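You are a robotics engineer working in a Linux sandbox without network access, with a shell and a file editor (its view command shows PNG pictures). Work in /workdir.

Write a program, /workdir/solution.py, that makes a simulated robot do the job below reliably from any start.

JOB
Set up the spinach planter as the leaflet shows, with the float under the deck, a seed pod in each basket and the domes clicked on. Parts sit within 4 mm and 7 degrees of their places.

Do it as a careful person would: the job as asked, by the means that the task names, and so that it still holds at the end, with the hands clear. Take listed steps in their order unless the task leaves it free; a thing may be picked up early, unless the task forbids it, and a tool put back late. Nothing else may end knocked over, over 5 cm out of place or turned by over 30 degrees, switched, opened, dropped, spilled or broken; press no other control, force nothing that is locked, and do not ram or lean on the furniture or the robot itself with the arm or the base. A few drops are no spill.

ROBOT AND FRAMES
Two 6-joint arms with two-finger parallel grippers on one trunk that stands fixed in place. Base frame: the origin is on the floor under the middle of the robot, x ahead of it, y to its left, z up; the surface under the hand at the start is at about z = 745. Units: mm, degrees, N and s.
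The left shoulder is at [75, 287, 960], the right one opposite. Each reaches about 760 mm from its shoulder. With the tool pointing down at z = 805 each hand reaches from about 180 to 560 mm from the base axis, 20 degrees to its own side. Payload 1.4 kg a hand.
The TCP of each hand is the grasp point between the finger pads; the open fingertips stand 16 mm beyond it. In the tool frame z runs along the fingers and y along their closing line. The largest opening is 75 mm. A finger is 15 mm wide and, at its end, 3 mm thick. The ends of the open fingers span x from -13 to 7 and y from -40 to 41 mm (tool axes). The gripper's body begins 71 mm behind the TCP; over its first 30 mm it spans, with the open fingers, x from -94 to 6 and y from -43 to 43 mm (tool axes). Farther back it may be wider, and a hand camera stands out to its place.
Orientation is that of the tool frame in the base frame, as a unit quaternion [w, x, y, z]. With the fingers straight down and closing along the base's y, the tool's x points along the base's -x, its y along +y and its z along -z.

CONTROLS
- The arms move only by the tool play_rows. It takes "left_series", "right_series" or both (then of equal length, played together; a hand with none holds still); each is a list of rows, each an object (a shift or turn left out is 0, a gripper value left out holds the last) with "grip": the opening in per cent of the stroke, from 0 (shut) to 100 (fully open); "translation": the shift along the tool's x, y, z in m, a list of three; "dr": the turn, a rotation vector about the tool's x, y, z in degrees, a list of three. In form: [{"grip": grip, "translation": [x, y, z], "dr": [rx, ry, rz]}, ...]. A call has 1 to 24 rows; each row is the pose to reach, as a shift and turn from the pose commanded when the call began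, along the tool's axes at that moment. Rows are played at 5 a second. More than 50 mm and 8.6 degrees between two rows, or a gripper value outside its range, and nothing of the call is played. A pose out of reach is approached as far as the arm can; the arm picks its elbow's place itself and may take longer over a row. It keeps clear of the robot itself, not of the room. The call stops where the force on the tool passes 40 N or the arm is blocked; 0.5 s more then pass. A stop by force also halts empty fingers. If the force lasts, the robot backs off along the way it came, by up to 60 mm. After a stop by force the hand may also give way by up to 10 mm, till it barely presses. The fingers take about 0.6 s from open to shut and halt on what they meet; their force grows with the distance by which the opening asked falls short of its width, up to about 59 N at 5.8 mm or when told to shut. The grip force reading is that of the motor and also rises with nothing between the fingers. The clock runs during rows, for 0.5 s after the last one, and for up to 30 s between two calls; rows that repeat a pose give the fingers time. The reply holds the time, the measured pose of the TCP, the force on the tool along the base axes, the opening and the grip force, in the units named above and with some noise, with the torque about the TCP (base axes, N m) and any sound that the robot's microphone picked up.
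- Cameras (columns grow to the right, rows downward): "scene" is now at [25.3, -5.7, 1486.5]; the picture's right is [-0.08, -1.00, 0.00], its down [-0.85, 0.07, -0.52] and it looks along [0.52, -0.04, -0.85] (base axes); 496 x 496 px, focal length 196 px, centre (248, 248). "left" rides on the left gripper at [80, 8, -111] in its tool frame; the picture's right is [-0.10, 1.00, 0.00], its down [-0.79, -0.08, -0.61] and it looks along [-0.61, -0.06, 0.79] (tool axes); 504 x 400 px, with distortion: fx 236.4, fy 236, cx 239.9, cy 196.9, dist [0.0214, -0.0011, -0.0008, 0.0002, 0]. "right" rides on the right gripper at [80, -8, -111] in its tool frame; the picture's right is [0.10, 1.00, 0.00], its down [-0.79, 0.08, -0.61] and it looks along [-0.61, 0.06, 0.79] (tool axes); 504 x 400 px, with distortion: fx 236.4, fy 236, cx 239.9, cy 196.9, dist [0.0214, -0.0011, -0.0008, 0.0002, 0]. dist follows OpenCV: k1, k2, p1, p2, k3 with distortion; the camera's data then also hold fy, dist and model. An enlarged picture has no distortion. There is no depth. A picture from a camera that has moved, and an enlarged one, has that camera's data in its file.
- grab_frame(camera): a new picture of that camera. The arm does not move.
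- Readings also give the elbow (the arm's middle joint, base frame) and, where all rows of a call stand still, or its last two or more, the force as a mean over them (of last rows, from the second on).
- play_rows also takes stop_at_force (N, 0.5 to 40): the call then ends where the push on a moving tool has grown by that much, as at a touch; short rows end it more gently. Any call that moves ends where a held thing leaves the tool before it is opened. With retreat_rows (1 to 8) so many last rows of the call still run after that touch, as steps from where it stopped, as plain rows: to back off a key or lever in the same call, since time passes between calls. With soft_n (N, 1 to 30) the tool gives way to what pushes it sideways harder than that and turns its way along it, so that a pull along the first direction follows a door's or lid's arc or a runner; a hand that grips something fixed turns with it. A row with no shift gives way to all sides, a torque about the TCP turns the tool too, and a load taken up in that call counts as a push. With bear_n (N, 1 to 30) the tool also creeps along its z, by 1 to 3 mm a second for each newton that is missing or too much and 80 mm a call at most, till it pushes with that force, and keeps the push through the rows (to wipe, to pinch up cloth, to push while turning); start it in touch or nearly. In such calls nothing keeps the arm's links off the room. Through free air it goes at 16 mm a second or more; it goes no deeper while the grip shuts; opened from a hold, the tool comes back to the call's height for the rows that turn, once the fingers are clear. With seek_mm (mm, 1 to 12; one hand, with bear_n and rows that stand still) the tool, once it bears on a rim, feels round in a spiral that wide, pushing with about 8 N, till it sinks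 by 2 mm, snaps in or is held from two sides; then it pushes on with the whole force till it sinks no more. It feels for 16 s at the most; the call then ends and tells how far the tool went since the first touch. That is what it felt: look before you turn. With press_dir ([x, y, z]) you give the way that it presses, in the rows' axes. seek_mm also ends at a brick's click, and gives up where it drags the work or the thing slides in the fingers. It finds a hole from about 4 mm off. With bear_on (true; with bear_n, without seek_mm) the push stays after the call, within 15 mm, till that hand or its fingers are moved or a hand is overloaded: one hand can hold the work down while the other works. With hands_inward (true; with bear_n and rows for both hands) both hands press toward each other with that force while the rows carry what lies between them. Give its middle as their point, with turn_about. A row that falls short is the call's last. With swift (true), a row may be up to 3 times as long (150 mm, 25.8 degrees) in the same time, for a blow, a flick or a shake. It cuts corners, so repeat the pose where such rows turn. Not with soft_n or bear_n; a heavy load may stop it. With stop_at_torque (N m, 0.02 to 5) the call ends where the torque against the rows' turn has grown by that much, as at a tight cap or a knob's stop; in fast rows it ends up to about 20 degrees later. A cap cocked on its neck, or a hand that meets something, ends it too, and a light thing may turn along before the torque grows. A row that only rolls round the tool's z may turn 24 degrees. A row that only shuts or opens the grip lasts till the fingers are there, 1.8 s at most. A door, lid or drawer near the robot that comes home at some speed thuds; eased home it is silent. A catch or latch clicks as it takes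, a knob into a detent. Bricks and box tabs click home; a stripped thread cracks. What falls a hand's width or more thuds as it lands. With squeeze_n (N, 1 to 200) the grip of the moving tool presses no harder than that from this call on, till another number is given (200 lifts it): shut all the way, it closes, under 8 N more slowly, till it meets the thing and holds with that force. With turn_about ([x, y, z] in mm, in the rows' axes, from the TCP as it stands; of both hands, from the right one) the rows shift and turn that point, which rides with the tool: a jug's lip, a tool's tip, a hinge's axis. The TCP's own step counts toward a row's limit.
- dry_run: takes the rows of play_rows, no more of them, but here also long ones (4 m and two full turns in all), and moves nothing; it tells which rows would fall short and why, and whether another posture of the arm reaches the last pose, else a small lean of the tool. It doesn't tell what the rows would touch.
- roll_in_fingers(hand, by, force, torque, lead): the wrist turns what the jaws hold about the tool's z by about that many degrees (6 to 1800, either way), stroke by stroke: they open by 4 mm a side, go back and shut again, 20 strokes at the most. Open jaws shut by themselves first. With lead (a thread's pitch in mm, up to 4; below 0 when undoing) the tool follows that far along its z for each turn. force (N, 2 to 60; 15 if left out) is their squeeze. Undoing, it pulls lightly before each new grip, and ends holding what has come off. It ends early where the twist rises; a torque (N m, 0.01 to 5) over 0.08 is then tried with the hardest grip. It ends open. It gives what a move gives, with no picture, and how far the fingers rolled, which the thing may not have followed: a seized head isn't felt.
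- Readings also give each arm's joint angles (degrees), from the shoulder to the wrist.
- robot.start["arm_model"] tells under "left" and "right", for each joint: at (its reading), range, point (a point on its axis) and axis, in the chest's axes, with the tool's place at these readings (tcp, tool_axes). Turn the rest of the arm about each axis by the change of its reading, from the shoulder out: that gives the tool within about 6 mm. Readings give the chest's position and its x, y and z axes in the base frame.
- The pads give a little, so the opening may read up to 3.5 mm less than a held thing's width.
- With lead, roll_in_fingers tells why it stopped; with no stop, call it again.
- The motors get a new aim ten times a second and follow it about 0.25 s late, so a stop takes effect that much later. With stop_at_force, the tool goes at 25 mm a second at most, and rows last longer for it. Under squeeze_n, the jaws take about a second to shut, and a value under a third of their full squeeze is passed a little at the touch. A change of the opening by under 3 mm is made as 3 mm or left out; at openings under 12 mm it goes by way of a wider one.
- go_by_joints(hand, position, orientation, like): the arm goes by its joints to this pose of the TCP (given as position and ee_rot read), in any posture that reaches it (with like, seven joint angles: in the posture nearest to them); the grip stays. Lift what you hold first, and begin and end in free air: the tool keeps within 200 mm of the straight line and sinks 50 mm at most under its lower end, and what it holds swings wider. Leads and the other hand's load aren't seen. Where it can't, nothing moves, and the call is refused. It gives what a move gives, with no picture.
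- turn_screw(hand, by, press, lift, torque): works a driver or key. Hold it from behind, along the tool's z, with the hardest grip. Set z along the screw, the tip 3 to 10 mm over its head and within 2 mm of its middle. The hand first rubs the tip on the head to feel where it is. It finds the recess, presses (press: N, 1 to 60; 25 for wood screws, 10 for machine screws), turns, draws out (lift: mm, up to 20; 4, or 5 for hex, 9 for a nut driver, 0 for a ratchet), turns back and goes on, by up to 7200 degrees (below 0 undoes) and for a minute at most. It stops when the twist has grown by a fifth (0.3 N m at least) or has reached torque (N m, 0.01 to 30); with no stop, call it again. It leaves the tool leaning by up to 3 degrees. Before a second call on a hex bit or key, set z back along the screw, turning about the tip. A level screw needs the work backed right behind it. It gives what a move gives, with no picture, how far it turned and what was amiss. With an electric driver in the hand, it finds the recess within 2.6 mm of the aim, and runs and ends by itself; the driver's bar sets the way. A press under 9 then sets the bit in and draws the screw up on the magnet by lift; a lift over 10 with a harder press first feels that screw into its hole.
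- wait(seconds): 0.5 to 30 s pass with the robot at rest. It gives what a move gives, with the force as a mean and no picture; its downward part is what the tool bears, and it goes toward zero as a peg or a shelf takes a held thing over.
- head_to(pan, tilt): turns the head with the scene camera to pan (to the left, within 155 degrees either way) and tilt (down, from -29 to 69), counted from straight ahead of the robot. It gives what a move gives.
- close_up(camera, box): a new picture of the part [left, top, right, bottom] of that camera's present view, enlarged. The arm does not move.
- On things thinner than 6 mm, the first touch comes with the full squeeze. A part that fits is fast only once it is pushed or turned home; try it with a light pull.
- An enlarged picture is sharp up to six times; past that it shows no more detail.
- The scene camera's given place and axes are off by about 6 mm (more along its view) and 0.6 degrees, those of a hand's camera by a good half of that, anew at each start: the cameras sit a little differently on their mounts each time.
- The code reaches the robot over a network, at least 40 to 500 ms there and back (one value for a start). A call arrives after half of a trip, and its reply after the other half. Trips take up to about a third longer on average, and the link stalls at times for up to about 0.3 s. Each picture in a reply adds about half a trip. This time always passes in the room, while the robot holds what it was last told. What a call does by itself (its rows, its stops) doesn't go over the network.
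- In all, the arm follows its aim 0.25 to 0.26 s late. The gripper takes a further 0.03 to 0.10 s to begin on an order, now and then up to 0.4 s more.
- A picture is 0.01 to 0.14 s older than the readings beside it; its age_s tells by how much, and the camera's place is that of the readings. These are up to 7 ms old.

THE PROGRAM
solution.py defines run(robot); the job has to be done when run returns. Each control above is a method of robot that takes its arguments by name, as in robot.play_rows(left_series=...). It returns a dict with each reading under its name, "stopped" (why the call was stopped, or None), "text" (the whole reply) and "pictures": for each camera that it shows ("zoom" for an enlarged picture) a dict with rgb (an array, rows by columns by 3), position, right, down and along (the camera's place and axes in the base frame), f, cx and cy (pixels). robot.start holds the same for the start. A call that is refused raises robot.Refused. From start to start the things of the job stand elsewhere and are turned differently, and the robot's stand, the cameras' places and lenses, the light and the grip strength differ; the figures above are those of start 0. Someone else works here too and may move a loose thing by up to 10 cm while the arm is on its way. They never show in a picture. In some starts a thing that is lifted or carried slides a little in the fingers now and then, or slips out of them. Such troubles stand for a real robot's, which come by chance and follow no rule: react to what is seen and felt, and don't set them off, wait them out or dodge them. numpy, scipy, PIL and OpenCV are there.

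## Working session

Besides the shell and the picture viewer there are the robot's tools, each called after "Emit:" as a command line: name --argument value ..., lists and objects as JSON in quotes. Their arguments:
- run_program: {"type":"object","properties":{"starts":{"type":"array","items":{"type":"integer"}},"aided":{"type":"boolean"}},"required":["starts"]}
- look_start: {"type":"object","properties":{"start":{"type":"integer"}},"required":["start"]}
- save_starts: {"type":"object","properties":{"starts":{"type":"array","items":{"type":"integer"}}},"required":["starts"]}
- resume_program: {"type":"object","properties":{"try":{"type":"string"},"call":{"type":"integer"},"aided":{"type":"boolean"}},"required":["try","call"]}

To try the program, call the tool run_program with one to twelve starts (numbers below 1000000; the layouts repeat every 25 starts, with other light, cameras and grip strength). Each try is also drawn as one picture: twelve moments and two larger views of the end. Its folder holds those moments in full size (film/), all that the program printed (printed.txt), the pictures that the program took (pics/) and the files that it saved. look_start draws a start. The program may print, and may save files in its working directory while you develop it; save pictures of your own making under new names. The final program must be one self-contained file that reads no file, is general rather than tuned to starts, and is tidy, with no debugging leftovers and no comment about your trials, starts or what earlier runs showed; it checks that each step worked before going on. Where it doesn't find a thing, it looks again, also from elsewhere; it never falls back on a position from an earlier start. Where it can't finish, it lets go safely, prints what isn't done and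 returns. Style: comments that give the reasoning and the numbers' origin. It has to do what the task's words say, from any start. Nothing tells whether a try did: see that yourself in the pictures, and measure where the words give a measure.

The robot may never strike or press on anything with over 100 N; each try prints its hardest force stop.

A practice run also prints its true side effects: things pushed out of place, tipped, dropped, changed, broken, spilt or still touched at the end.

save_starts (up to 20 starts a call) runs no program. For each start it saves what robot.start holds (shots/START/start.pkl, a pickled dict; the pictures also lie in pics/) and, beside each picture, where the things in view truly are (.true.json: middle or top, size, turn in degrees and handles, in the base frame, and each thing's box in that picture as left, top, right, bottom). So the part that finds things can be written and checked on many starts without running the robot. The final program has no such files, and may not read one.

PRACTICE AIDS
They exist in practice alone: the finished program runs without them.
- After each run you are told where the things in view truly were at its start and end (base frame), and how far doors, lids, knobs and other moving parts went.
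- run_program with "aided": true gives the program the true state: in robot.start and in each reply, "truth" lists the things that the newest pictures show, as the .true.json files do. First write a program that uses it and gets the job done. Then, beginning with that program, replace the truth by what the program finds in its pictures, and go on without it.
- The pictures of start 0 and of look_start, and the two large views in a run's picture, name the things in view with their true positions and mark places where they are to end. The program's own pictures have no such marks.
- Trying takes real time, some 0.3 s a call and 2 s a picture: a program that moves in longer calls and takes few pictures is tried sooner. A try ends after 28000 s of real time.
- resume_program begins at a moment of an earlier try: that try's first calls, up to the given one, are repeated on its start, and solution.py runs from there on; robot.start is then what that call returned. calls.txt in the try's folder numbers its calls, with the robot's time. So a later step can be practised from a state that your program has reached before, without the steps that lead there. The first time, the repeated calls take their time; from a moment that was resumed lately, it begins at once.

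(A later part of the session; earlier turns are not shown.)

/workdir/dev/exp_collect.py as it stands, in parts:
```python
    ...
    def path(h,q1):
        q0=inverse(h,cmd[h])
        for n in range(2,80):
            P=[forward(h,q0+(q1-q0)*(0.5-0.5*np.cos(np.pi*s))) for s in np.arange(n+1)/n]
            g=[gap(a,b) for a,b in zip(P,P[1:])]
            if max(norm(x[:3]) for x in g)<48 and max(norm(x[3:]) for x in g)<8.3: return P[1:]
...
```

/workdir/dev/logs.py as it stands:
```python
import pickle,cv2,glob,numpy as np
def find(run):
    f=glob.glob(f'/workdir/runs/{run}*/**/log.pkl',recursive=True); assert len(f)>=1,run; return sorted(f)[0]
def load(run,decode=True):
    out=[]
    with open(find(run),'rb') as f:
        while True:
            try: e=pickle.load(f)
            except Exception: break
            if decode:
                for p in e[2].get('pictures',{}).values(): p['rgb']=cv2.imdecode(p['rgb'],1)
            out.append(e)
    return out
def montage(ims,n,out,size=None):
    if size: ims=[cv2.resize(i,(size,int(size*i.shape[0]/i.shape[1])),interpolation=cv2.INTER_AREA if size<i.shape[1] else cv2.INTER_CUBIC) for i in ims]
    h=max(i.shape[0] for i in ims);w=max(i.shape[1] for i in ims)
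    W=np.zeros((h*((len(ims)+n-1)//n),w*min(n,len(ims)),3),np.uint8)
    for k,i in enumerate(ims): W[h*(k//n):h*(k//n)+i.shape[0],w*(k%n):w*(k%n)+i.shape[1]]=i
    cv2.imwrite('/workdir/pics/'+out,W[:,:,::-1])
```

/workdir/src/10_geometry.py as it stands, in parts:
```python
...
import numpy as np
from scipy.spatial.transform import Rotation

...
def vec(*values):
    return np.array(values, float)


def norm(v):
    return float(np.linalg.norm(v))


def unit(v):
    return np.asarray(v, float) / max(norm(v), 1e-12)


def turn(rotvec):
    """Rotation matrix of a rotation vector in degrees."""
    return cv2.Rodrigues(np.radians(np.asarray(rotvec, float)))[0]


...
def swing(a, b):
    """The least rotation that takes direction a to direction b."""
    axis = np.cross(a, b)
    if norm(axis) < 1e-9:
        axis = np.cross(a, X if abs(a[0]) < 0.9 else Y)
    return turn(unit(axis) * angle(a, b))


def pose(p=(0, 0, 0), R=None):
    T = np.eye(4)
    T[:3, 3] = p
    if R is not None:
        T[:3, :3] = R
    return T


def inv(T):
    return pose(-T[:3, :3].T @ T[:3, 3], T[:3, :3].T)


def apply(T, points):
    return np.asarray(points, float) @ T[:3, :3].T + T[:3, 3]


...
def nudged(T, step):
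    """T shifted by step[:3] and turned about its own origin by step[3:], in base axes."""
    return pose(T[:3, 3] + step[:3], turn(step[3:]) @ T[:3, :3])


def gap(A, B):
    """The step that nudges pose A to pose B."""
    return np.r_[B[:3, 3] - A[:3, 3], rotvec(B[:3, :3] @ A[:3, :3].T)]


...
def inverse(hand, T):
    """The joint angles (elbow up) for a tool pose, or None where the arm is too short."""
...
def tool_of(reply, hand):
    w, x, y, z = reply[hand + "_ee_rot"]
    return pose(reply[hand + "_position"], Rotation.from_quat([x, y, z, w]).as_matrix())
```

View /workdir/pics/a.png

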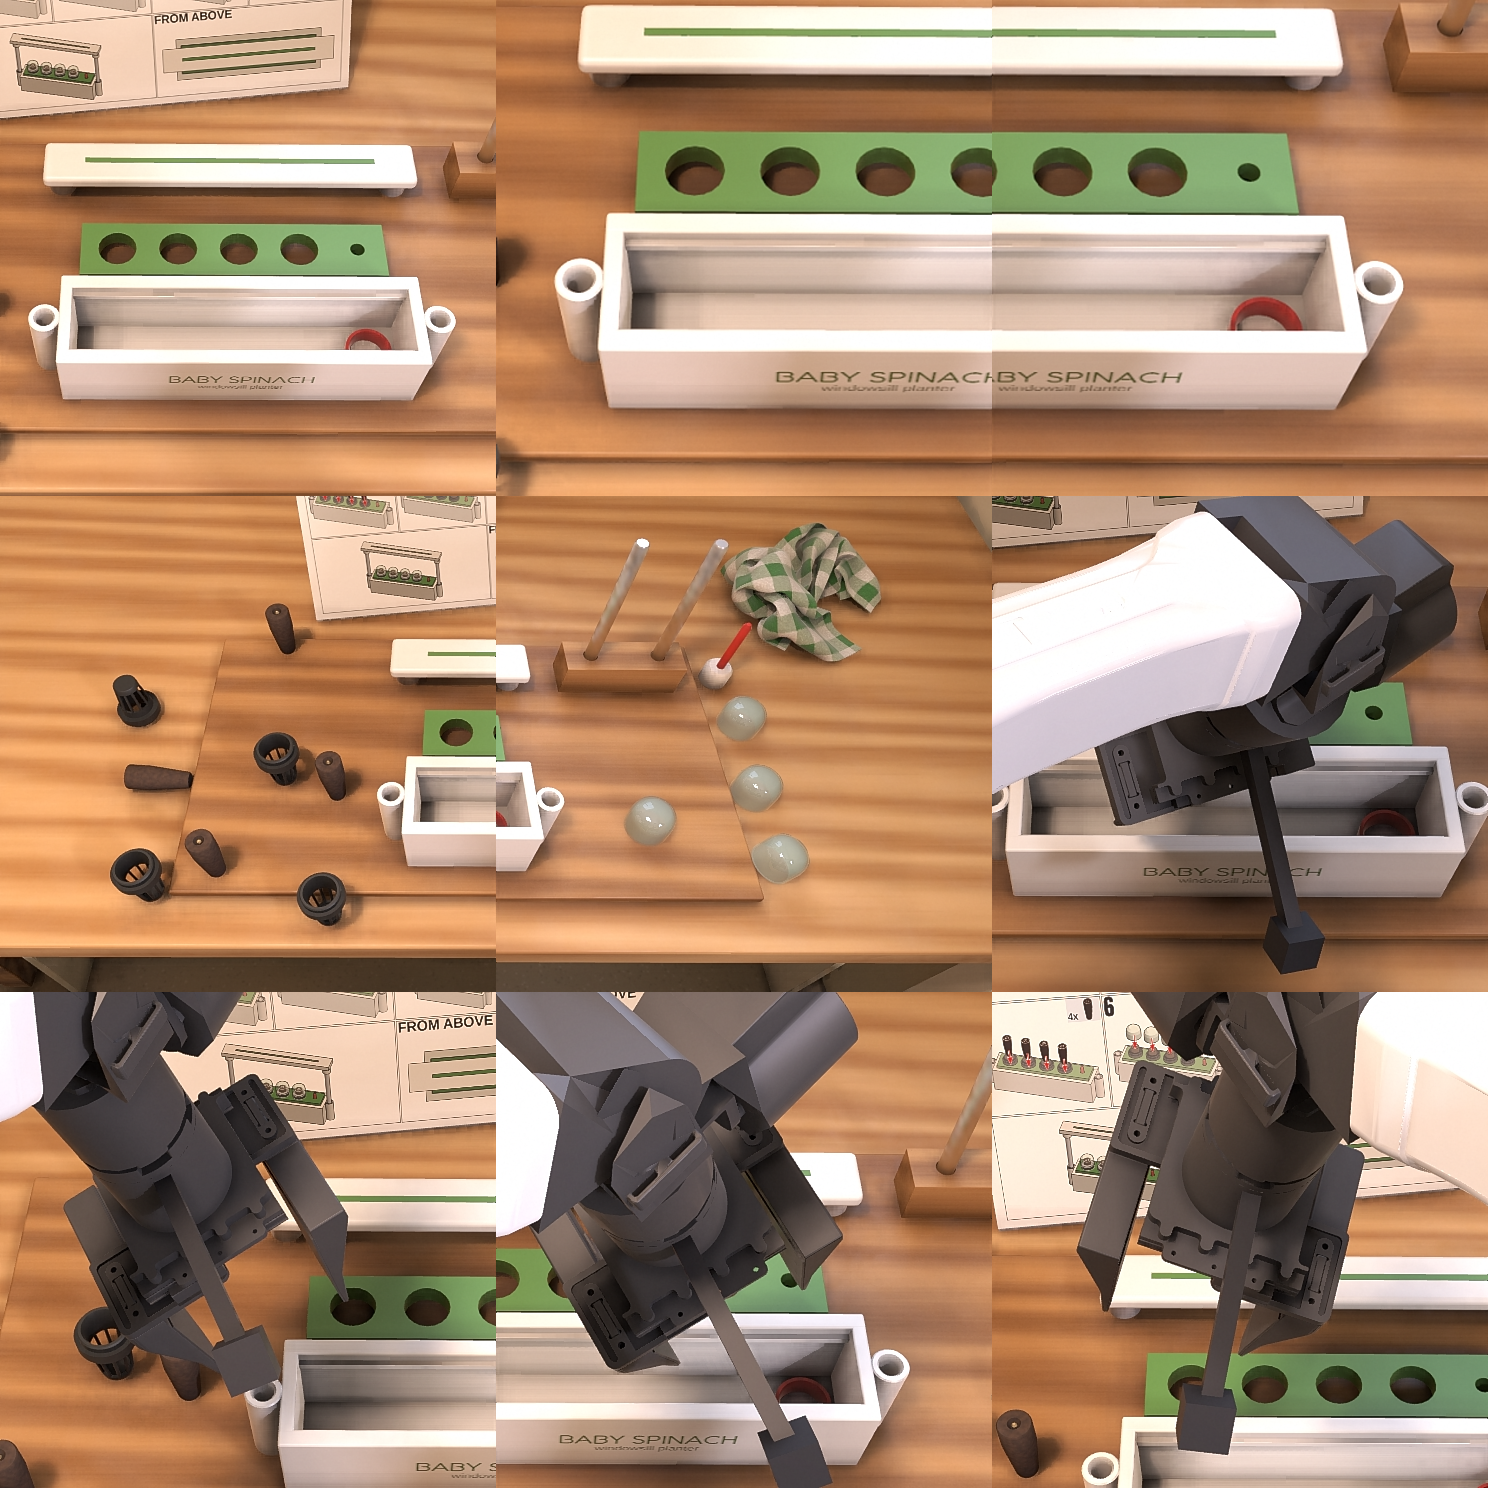

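View /workdir/pics/b.png

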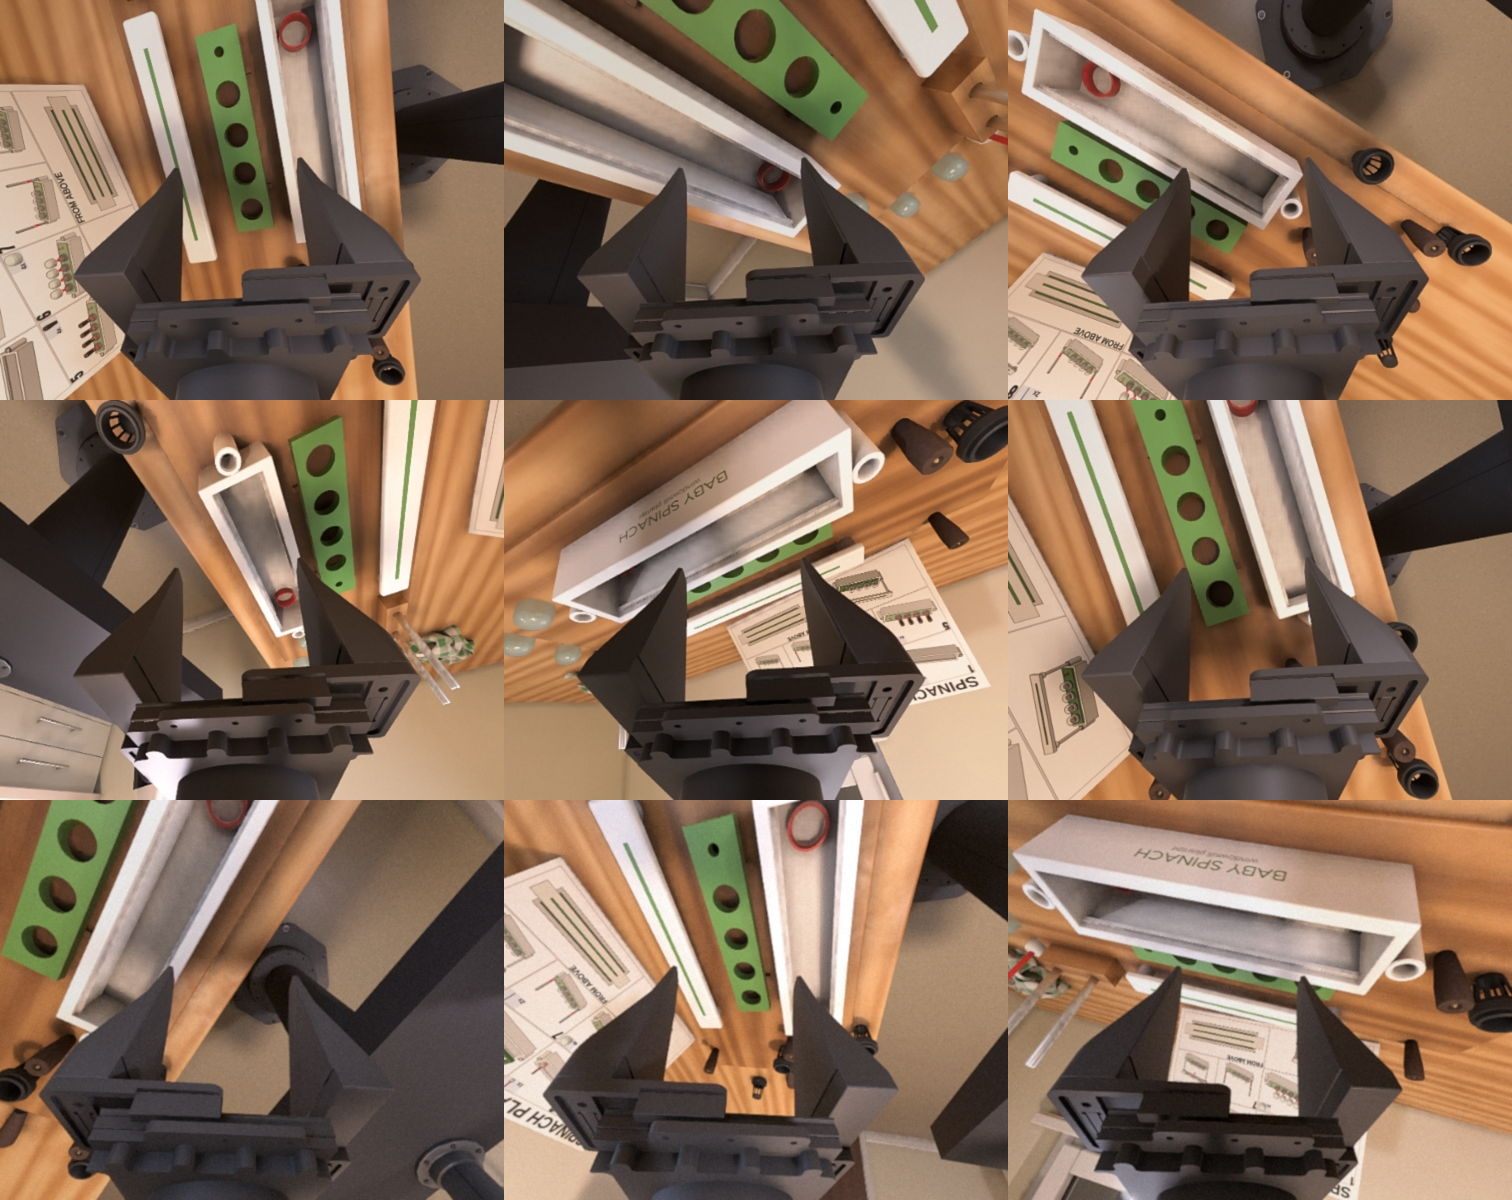

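```bash
cd /workdir; cat > src/20_vision.py <<'E'


# ---------------------------------------------------------------------------
# Pictures
# ---------------------------------------------------------------------------
class View:
    """One picture with its lens and the camera pose that the robot gives for it."""

    def __init__(self, picture):
        self.rgb = picture["rgb"]
        self.height, self.width = self.rgb.shape[:2]
        self.f = vec(picture["f"], picture.get("fy", picture["f"]))
        self.centre = vec(picture["cx"], picture["cy"])
        self.dist = np.asarray(picture.get("dist", np.zeros(5)), float)
        u, _, vt = np.linalg.svd(np.column_stack([picture["right"], picture["down"], picture["along"]]))
        self.given = pose(picture["position"], u @ vt)
        self.pose = self.given.copy()

    def lens(self, points):
        """Pixels of points given in the camera's own frame."""
        p = points[..., :2] / np.maximum(points[..., 2:], 1.0)
        if self.dist.any():
            k1, k2, p1, p2, _ = self.dist
            x, y = np.clip(p[..., 0], -2, 2), np.clip(p[..., 1], -2, 2)
            r2 = x * x + y * y
            s = 1 + k1 * r2 + k2 * r2 * r2
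            p = np.stack([x * s + 2 * p1 * x * y + p2 * (r2 + 2 * x * x),
                          y * s + p1 * (r2 + 2 * y * y) + 2 * p2 * x * y], -1)
        return p * self.f + self.centre

    def project(self, points):
        return self.lens(apply(inv(self.pose), points))

    def ray(self, pixel):
        p = (np.asarray(pixel, float) - self.centre) / self.f
        p = p / (1 + self.dist[0] * (p * p).sum(-1, keepdims=True))
        d = np.concatenate([p, np.ones_like(p[..., :1])], -1) @ self.pose[:3, :3].T
        return d / np.linalg.norm(d, axis=-1, keepdims=True)

    def on_plane(self, pixel, z):
        d, eye = self.ray(pixel), self.pose[:3, 3]
        return eye + d * ((z - eye[2]) / d[..., 2:])
E
cat > dev/base.py <<'E'
import sys,glob; sys.path.insert(0,'/workdir/dev')
from logs import *
for _f in sorted(glob.glob('/workdir/src/*.py')): exec(compile(open(_f).read(),_f,'exec'))
np.set_printoptions(precision=2,suppress=True,linewidth=200)
def rectify(v,origin,a,b,na,nb,s,grid=10):
    # picture of the plane origin + i*a + j*b ; s px per mm; centred
    J,I=np.mgrid[0:int(nb*s),0:int(na*s)]
    P=origin+((I/s-na/2)[...,None])*a+((J/s-nb/2)[...,None])*b
    uv=v.project(P).astype(np.float32)
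    im=cv2.remap(v.rgb,uv[...,0],uv[...,1],cv2.INTER_CUBIC)
    for k in range(-int(na/2/grid),int(na/2/grid)+1):
        x=int(round((k*grid+na/2)*s)); cv2.line(im,(x,0),(x,8),(0,255,255),1)
        if k%2==0: cv2.putText(im,str(k*grid),(x-10,20),0,0.35,(0,255,255))
    for k in range(-int(nb/2/grid),int(nb/2/grid)+1):
        y=int(round((k*grid+nb/2)*s)); cv2.line(im,(0,y),(8,y),(0,255,255),1); cv2.putText(im,str(k*grid),(10,y+4),0,0.35,(0,255,255))
    return im
E
cat > dev/t.py <<'E'
exec(open('/workdir/dev/base.py').read())
L=load('006_start1')
z=[View(e[2]['pictures']['zoom']) for e in L if e[0]=='close_up']
v=z[0]
montage([rectify(v,vec(366,70,827),-Y,-X,375,110,4),rectify(v,vec(466,70,783),-Y,-X,375,110,4),rectify(v,vec(561,70,795),-Y,-X,375,110,4)],1,'a.png')
E
python3 dev/t.py
```

```text
(no output)
```

View /workdir/pics/a.png

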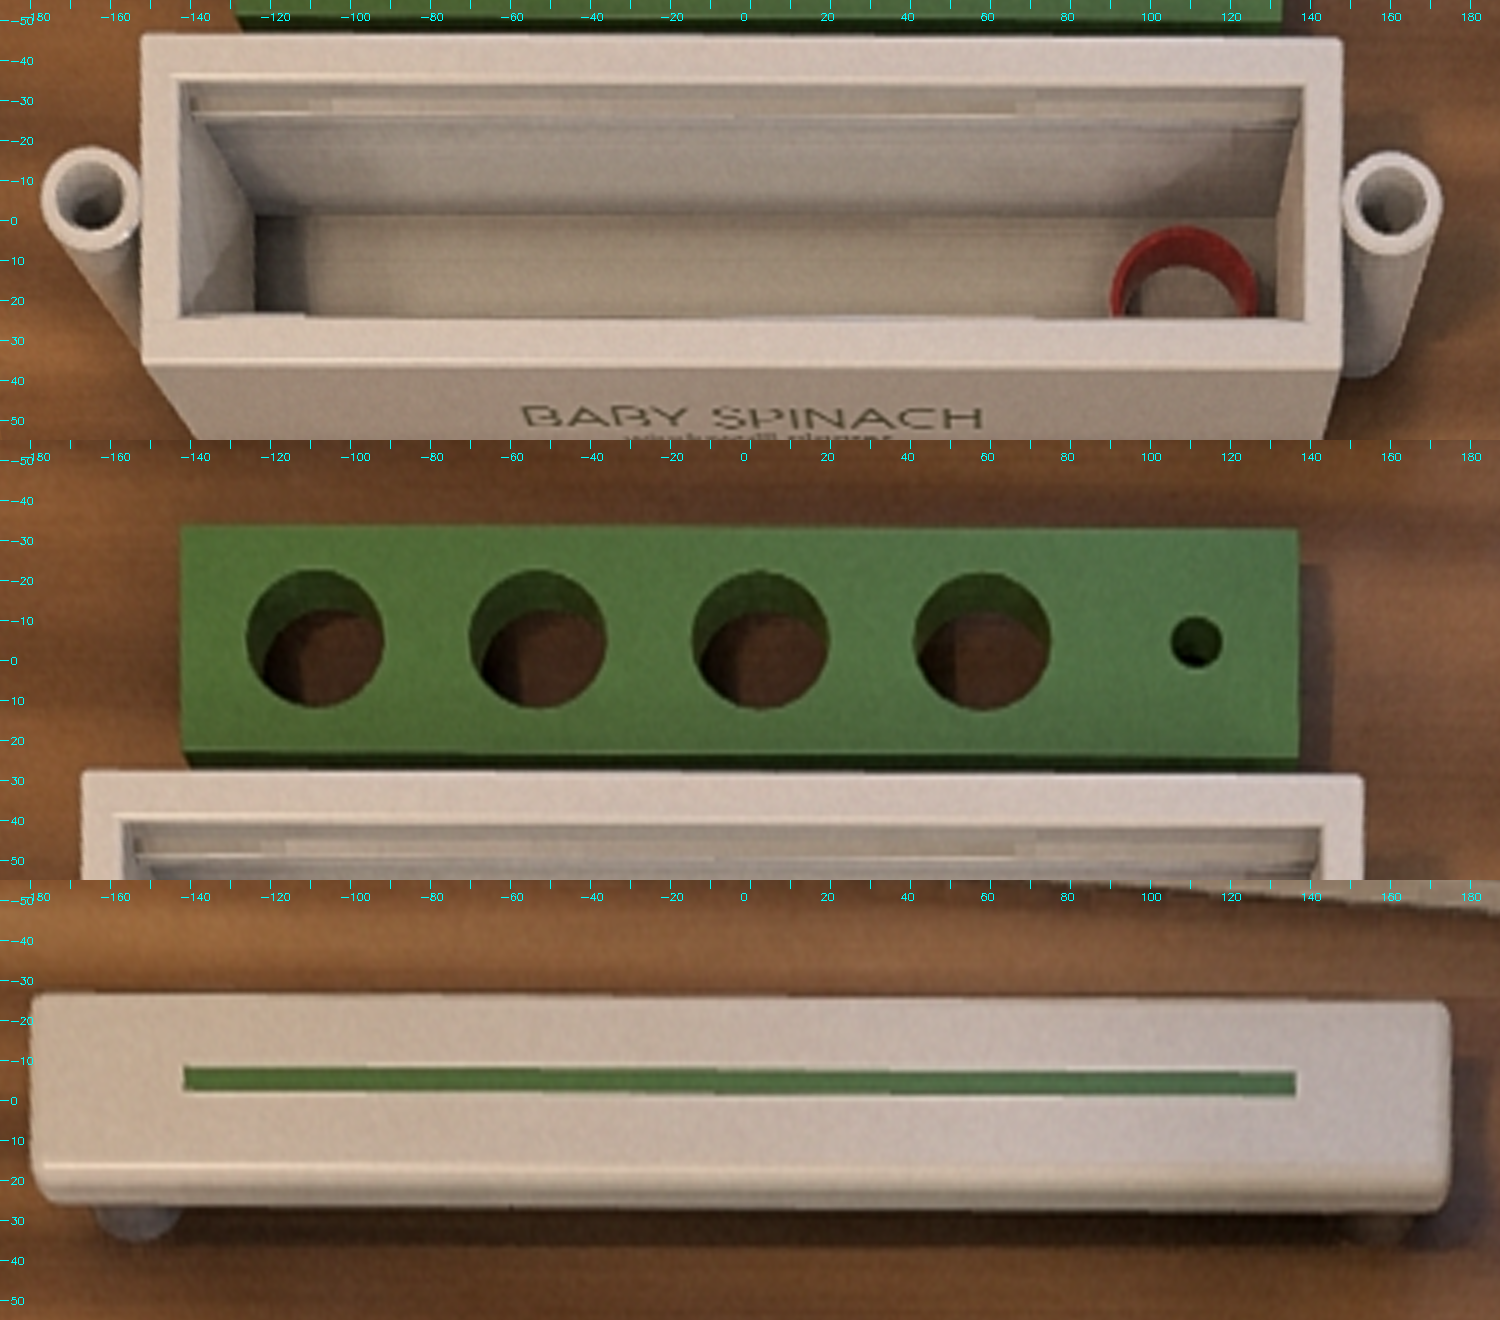

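```bash
cd /workdir; cat > src/20_vision.py <<'E'


# ---------------------------------------------------------------------------
# Pictures, and the fitting of a known shape to the edges in them
# ---------------------------------------------------------------------------
class View:
    """One picture with its lens and the pose of its camera."""

    def __init__(self, picture):
        self.rgb = picture["rgb"]
        self.smooth = cv2.GaussianBlur(self.rgb.astype(np.float32), (0, 0), 0.6)
        self.size = vec(self.rgb.shape[1], self.rgb.shape[0])
        self.f = vec(picture["f"], picture.get("fy", picture["f"]))
        self.centre = vec(picture["cx"], picture["cy"]) - 0.5  # to OpenCV's pixel centres
        self.dist = np.asarray(picture.get("dist", np.zeros(5)), float)
        u, _, vt = np.linalg.svd(np.column_stack([picture["right"], picture["down"], picture["along"]]))
        self.given = pose(picture["position"], u @ vt)
        self.pose = self.given.copy()
        self.blockers = []  # solids that hide what lies behind them

    @property
    def eye(self):
        return self.pose[:3, 3]

    def lens(self, points):
        """Pixels of points given in the camera's own frame."""
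        p = points[..., :2] / np.maximum(points[..., 2:], 1.0)
        if self.dist.any():
            k1, k2, p1, p2, _ = self.dist
            x, y = np.clip(p[..., 0], -2, 2), np.clip(p[..., 1], -2, 2)
            r2 = x * x + y * y
            s = 1 + k1 * r2 + k2 * r2 * r2
            p = np.stack([x * s + 2 * p1 * x * y + p2 * (r2 + 2 * x * x),
                          y * s + p1 * (r2 + 2 * y * y) + 2 * p2 * x * y], -1)
        return p * self.f + self.centre

    def project(self, points):
        return self.lens(apply(inv(self.pose), points))

    def ray(self, pixel):
        p = (np.asarray(pixel, float) - self.centre) / self.f
        p = p / (1 + self.dist[0] * (p * p).sum(-1, keepdims=True))
        d = np.concatenate([p, np.ones_like(p[..., :1])], -1) @ self.pose[:3, :3].T
        return d / np.linalg.norm(d, axis=-1, keepdims=True)

    def on_plane(self, pixel, z):
        d = self.ray(pixel)
        return self.eye + d * ((z - self.eye[2]) / d[..., 2:])

    def within(self, pixels, margin=3):
        return ((pixels > margin) & (pixels < self.size - 1 - margin)).all(-1)

    def colours(self, pixels):
        flat = pixels.reshape(len(pixels), -1, 2).astype(np.float32)
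        out = cv2.remap(self.smooth, flat, None, cv2.INTER_LINEAR, borderMode=cv2.BORDER_REPLICATE)
        return out.reshape(pixels.shape[:-1] + (3,))


class Solid:
    """The convex hull of some points: used for hiding and for keeping clear."""

    def __init__(self, points, planes=None):
        self.points = np.asarray(points, float)
        self.planes = np.unique(ConvexHull(self.points).equations.round(4), axis=0) if planes is None else planes

    def at(self, T):
        normals = self.planes[:, :3] @ T[:3, :3].T
        return Solid(apply(T, self.points), np.column_stack([normals, self.planes[:, 3] - normals @ T[:3, 3]]))

    def distance(self, points):
        """Below zero inside; outside it never overstates the distance."""
        return (points @ self.planes[:, :3].T + self.planes[:, 3]).max(-1)

    def hides(self, eye, points):
        start = self.planes[:, :3] @ eye + self.planes[:, 3]
        rate = (points - eye) @ self.planes[:, :3].T
        t = -start / np.where(abs(rate) < 1e-9, 1e-9, rate)
        enters = np.where(rate < 0, t, 0.0).max(-1)
        leaves = np.where(rate >= 0, t, 1.0).min(-1)
        return (enters < leaves) & (enters < 1 - 1.5 / np.linalg.norm(points - eye, axis=-1))


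def box(xs, ys, zs):
    return Solid([(x, y, z) for x in xs for y in ys for z in zs])


# A tone is a mix of log colours, so that the strength of the light drops out of a step in it.
# It is higher on the part's side of an edge than on the other side.
WHITE = vec(-0.5, 0.0, 1.5)   # white plastic has the blue that wood, deck and shadow lack
GREEN = vec(-2.0, 3.0, -1.0)
RED = vec(1.5, -1.5, 0.0)
DARK = vec(-1.0, -0.3, 0.3)
PALE = vec(-2.5, 1.5, 1.0)    # a clear dome or steel, against the orange of the wood
ANY = vec(0, 0, 0)            # an edge whose brighter side is not known


def logs(rgb):
    return np.log(rgb + 12.0)


def edges(points, tangents, outward, tone, weight=1.0):
    """Edge samples as rows of: point, tangent, direction away from the part, tone, weight."""
    columns = [np.broadcast_to(c, (len(points), 3)) for c in (points, tangents, outward, tone)]
    return np.column_stack(columns + [np.full(len(points), weight)])


def line(a, b, outward, tone, step=6.0, weight=1.0):
    a, b = vec(*a), vec(*b)
    n = max(int(norm(b - a) / step), 2)
    return edges(a + (b - a) * ((np.arange(n) + 0.5) / n)[:, None], unit(b - a), outward, tone, weight)


def circle(centre, radius, tone, side=1.0, n=24, weight=1.0):
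    """A level circle; side is 1 where the part lies inside it and -1 for a hole."""
    a = np.arange(n) * 2 * np.pi / n
    out = np.column_stack([np.cos(a), np.sin(a), 0 * a])
    return edges(vec(*centre) + radius * out, np.cross(Z, out), side * out, tone, weight)


def rectangle(half_x, half_y, z, tone, side=1.0, trim=2.0):
    """Four level lines; the short ones are sampled more densely so that they count enough."""
    rows = []
    for s in (-1, 1):
        rows.append(line((s * half_x, trim - half_y, z), (s * half_x, half_y - trim, z), s * side * X, tone, 8))
        rows.append(line((trim - half_x, s * half_y, z), (half_x - trim, s * half_y, z), s * side * Y, tone, 4))
    return np.vstack(rows)


class Trace:
    """The edges of a shape at pose T that a view can show."""

    def __init__(self, view, shape, T):
        rows = shape.outline(apply(inv(T), view.eye))
        world = apply(T, rows[:, :3])
        local = apply(inv(view.pose), world)
        keep = view.within(view.lens(local)) & (local[:, 2] > 20)
        for solid in view.blockers:
            keep &= ~solid.hides(view.eye, world)
        rows, local = rows[keep], local[keep]
        R = view.pose[:3, :3].T @ T[:3, :3]
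        self.view, self.points, self.tones, self.weights = view, rows[:, :3], rows[:, 9:12], rows[:, 12]
        self.pixels = view.lens(local)
        along = view.lens(local + 0.5 * rows[:, 3:6] @ R.T) - self.pixels
        along /= np.maximum(np.linalg.norm(along, axis=1, keepdims=True), 1e-9)
        across = np.column_stack([-along[:, 1], along[:, 0]])
        out = view.lens(local + 0.5 * rows[:, 6:9] @ R.T) - self.pixels
        self.along, self.normals = along, across * np.sign((across * out).sum(1, keepdims=True) + 1e-12)

    def strength(self, inner, outer):
        """How well a step from one colour to another suits each edge's tone."""
        step = logs(inner) - logs(outer)
        tones = self.tones.reshape((-1,) + (1,) * (step.ndim - 2) + (3,))
        return np.where(tones.any(-1), (step * tones).sum(-1), np.abs(step).mean(-1))

    def score(self, shifts, width=1.5):
        """The edges' mean contrast (-1 to 1) when the trace is moved by each of these pixel shifts."""
        at = self.pixels[:, None] + shifts
        off = width * self.normals[:, None]
        s = np.tanh(self.strength(self.view.colours(at - off), self.view.colours(at + off)) / 0.4)
        return (self.weights @ (s * self.view.within(at, 1))) / max(self.weights.sum(), 1e-9)

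    def search(self, reach):
        """For each edge sample, the offset to the best step along its normal and whether there is one."""
        s = np.arange(-reach - 2.5, reach + 2.6, 0.5)
        at = self.pixels[:, None] + s[:, None] * self.normals[:, None]
        rgb = sum(self.view.colours(at + k * self.along[:, None]) for k in (-1.0, 0.0, 1.0)) / 3
        inner, outer, s = rgb[:, :-5], rgb[:, 5:], (s[:-5] + s[5:]) / 2
        strength = self.strength(inner, outer)
        peak = np.zeros_like(strength, bool)
        peak[:, 2:-2] = (strength[:, 2:-2] >= strength[:, 1:-3]) & (strength[:, 2:-2] > strength[:, 3:-1])
        merit = peak * np.sqrt(np.maximum(strength, 0)) * np.exp(-0.5 * (s / (reach + 1)) ** 2)
        best = np.clip(merit.argmax(1), 2, len(s) - 3)
        i = np.arange(len(best))
        # The log tone picks the step; the plain colours place it, as blur mixes them evenly.
        change = ((inner - outer) * (inner - outer)[i, best][:, None]).sum(-1)
        near = best[:, None] + np.arange(-1, 2)
        top = near[i, change[i[:, None], near].argmax(1)]
        a, b, c = change[i, top - 1], change[i, top], change[i, top + 1]
        offset = s[top] + 0.5 * np.clip(0.5 * (c - a) / np.maximum(2 * b - a - c, 1e-6), -1, 1)
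        return offset, (merit[i, best] > 0) & (strength[i, best] > 0.07)


def spread(mm, degrees):
    """The information matrix of a pose known to these standard deviations (numbers or triples)."""
    return np.diag(1 / np.r_[np.broadcast_to(mm, 3), np.broadcast_to(degrees, 3)].astype(float) ** 2)


class Fit:
    """The pose of a shape that best explains the edges in some views, near an expected pose.

    prior is the information matrix of `expected`. After the fit, `seen` is the information that
    the pictures alone gave, and `support` the share of the edges in view that were found.
    """

    def __init__(self, views, shape, expected, prior, start=None, reaches=(6, 4, 2.5, 2)):
        T = expected if start is None else start
        self.seen, self.support, self.count, self.pose = np.zeros((6, 6)), 0.0, 0, T
        for reach in reaches:
            traces = [t for t in (Trace(v, shape, T) for v in views) if len(t.points) >= 6]
            if not traces:
                return
            rows = [self.linearise(t, T, reach) for t in traces]
            J, offset, found, weight, share = (np.concatenate(c) for c in zip(*rows))
            step, pull = np.zeros(6), gap(T, expected)
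            for width in (reach, reach / 2, reach / 3, reach / 3):
                miss = offset - J @ step
                w = found * weight * share / (1 + (miss / width) ** 2) ** 2 / (0.3 + 0.1 * reach) ** 2
                self.seen = J.T @ (J * w[:, None])
                step = np.linalg.solve(self.seen + prior, J.T @ (w * offset) + prior @ pull)
            T = nudged(T, step)
        good = found & (abs(offset - J @ step) < 1.0)
        self.pose, self.count = T, int(good.sum())
        self.support = float(weight @ good / weight.sum())
        self.covariance = np.linalg.inv(self.seen + prior)

    @staticmethod
    def linearise(trace, T, reach):
        view = trace.view
        offset, found = trace.search(reach)
        J = np.column_stack([((view.project(apply(nudged(T, 0.05 * e), trace.points)) - trace.pixels)
                              * trace.normals).sum(1) / 0.05 for e in np.eye(6)])
        # Neighbouring samples err alike, so one view counts as 40 independent ones at most.
        share = np.full(len(offset), min(1.0, 40 / max(found @ trace.weights, 1)))
        return J, offset, found, trace.weights, share


def slide(view, shape, T, radius, step=1.5):
    """T moved across the view to where its outline has the most contrast, and that contrast."""
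    trace = Trace(view, shape, T)
    if len(trace.points) < 6:
        return T, 0.0
    k = np.arange(-int(radius / step), int(radius / step) + 1) * step
    shifts = np.array([(u, v) for u in k for v in k if np.hypot(u, v) <= radius])
    score = trace.score(shifts, max(1.5, step))
    best = (score - 0.05 * ((shifts / radius) ** 2).sum(1)).argmax()
    middle = trace.pixels.mean(0)
    R = swing(view.ray(middle), view.ray(middle + shifts[best]))
    return pose(view.eye + R @ (T[:3, 3] - view.eye), R @ T[:3, :3]), float(score[best])
E
sed -i 's/^from scipy.spatial.transform import Rotation/from scipy.spatial import ConvexHull\nfrom scipy.spatial.transform import Rotation/' src/10_geometry.py
cat >> dev/base.py <<'E'
def draw(v,items,scale=2,crop=None,found=True):
    im=cv2.resize(v.rgb,None,fx=scale,fy=scale,interpolation=cv2.INTER_CUBIC)
    allp=[]
    for shape,T in items:
        t=Trace(v,shape,T)
        if len(t.points)==0: continue
        off,f=t.search(2)
        for p,o,k in zip(t.pixels,off,f):
            c=(0,255,255) if k and abs(o)<1 else (255,0,255)
            cv2.circle(im,tuple(np.round(((p+0.5)*scale-0.5)*8).astype(int).tolist()),8,c,-1,cv2.LINE_AA,3)
        allp.append(t.pixels)
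    if crop and allp:
        c=(np.vstack(allp).min(0)+np.vstack(allp).max(0))/2*scale
        im=cv2.getRectSubPix(im,(crop,crop),(float(round(c[0])),float(round(c[1]))))
    return im
E
cat > dev/calib0.py <<'E'
exec(open('/workdir/dev/base.py').read())
class Shape:
    def __init__(s,f): s.outline=f
G=dict(ox=42,oy=152,ix=30,iy=142,sy=164.5,sz=70,sr=12.5,si=8.5,ry=-115,rz=20,rr=19,dz=26,dx=100)
def tank_rows(eye,G=G):
    r=[rectangle(G['ox'],G['oy'],70,WHITE),rectangle(G['ix'],G['iy'],70,WHITE,-1)]
    for s in(-1,1):
        c=circle((0,s*G['sy'],G['sz']),G['sr'],WHITE,n=20); r.append(c[abs(c[:,1])>G['oy']+4])
        r.append(circle((0,s*G['sy'],G['sz']),G['si'],WHITE,-1,n=16))
        if s*eye[0]>G['ox']+10: r.append(line((s*G['ox'],-148,0),(s*G['ox'],148,0),-Z,WHITE,10))
    return np.vstack(r)
def deck_rows(eye):
    r=[rectangle(28.5,141,16,GREEN)]
    r[0]=r[0][((eye-r[0][:,:3])*r[0][:,6:9]).sum(1)<0]
    for s in(-1,1):
        if s*eye[0]>28.5: r.append(line((s*28.5,-139,0),(s*28.5,139,0),-Z,GREEN,8))
        if s*eye[1]>141: r.append(line((-26,s*141,0),(26,s*141,0),-Z,GREEN,4))
    for y,rad in((107,17.5),(51,17.5),(-5,17.5),(-61,17.5),(-115,6.5)):
        r.append(circle((0,y,16),rad,GREEN*0.5+0.6,-1,n=24 if rad>10 else 12))
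    return np.vstack(r)
TANK=Shape(tank_rows);DECK=Shape(deck_rows);TB=box((-42,42),(-152,152),(0,69))
def both_rows(eye):
    d=deck_rows(eye-vec(G['dx'],0,10)); d[:,:3]+=vec(G['dx'],0,10)
    return np.vstack([tank_rows(eye),d[~TB.hides(eye,d[:,:3])]])
BOTH=Shape(both_rows)
GRIP=[box((-94,8),(-60,60),(-200,-68))]+[Solid([(x,s*y,16) for x in(-13,7) for y in(36,42)]+[(x,s*y,-70) for x in(-80,10) for y in(36,64)]) for s in(-1,1)]
def study(run):
    L=load(run); out=[]; last=None
    tank=np.array([t for t in L[4][2]['truth'] if t['name']=='planter deck'][0]['centre'])-vec(100,0,18); T0=pose(tank)
    for e in L:
        if 'clock' in e[2]: last=e[2]
        if e[0]=='grab_frame' and e[1]['camera']!='scene':
            h=e[1]['camera']; v=View(e[2]['pictures'][h]); tool=tool_of(last,h)
            v.blockers=[g.at(tool) for g in GRIP]
            best=[]
            for roll in np.arange(-6,6.1,2):
                R=turn(v.pose[:3,2]*roll); T=pose(v.eye+R@(tank-v.eye),R)
                best.append(slide(v,BOTH,T,36,2))
            best.sort(key=lambda b:-b[1])
            f=max((Fit([v],BOTH,b[0],spread(15,4),reaches=(8,6,4,2.5,2,2)) for b in best[:3]),key=lambda f:f.count)
            f=Fit([v],BOTH,f.pose,spread(50,20),reaches=(2,2,2))
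            cam=T0@inv(f.pose)@v.pose
            out.append(dict(h=h,v=v,f=f,cam=cam,tool=tool,q=inverse(h,tool),T0=T0,reply=last))
    return out
if __name__=='__main__':
    for run in ('006_start1','006_start5'):
        o=study(run)
        for k,d in enumerate(o):
            d['v'].smooth=d['v'].smooth
            if run=='006_start5' and k%2==0: print(k,d['h'],d['f'].count,round(d['f'].support,2),d['q'].round(),gap(d['v'].given,d['cam']).round(1))
        pickle.dump(o,open(f'/workdir/dev/{run}.pkl','wb'))
    montage([draw(d['v'],[(BOTH,d['f'].pose)],1.5) for d in o[2:44:11]],2,'a.png')
E
time python3 dev/calib0.py
```

```text
0 left 303 0.96 [ -30.   44.   48.   67.   20. -113.] [14.6  7.1 -2.3  1.8  4.   1.9]
2 left 454 0.99 [-59.  44.  39.  72. -18. -80.] [ 6.4  9.  -1.8  2.1  2.2  1.5]
4 left 248 0.95 [-51.  47.  60.  53.   1.  90.] [ 8.2 11.9 -4.1  2.3  3.2  1.7]
6 left 384 0.97 [-39.  30.  81.  43.  18. -49.] [5.3 5.1 4.8 2.1 3.4 1.6]
8 left 384 0.87 [-31.  40.  62.  79.  17. -64.] [10.8  2.6  5.7  1.9  2.8  1.8]
10 left 240 0.97 [ -49.   15.  110.   23.  -16. -100.] [ 4.3  4.1 -2.9  2.   2.7  1.5]
12 left 355 0.89 [-40.  27.  68.  74.   4.  70.] [4.6 8.6 2.4 1.5 3.2 2. ]
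14 left 347 0.95 [-30.  54.  47.  81.  27. 104.] [ 4.  13.2 -0.4  1.8  3.3  2. ]
16 left 357 0.97 [-54.  35.  74.  54. -22. -28.] [3.5 6.  4.4 2.  2.2 1.8]
18 left 417 0.91 [-25.  43.  47.  75.  15. -10.] [4.6 3.7 8.7 1.  3.6 1.7]
20 left 307 0.94 [-19.  46.  62.  67.  34. -95.] [14.5  3.7  2.1  1.6  4.2  1.5]
22 right 319 0.91 [  8.  17.  79.  66. -28. -48.] [-9.5  0.4  4.  -0.1 -2.  -1.7]
24 right 223 0.95 [ 50.  33.  78.  82.  14. -68.] [-12.4  -2.    2.2   2.1  -3.1  -1.5]
26 right 223 0.89 [ 37.  29.  75.  55.  11. -50.] [-14.    2.6  -0.2   1.6  -2.5  -1.8]
28 right 300 0.9 [ 25.  31.  67.  72.   1. -50.] [-12.8   4.2   1.5   0.8  -2.6  -1.5]
30 right 297 0.95 [30. 27. 94. 38. -8. 26.] [-8.3  8.5  2.3  1.3 -2.1 -1.5]
32 right 356 0.94 [44. 40. 69. 67. 24. 44.] [-10.3  12.   -4.    2.4  -2.6  -1.1]
34 right 425 0.88 [  29.   17.   80.   64.   -4. -103.] [-9.5 -4.   7.2  1.2 -2.6 -1.8]
36 right 278 0.96 [ 15.  11. 111.  39.  -7. 108.] [ 0.2  3.9 11.4  1.1 -2.6 -1.3]
38 right 244 0.69 [ 12.  17. 104.  53. -32. -60.] [-3.9  1.3 -4.7  0.7 -2.7 -0.4]
40 right 209 0.61 [52. 30. 84. 63. 31. 90.] [-7.  -4.5  5.6  4.4 -2.4  0.3]
42 right 312 0.94 [24. 34. 75. 72. 15. 55.] [-3.2 12.9 -1.5  1.1 -3.  -1.5]
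real	0m27.765s
user	0m28.796s
sys	0m3.414s
```

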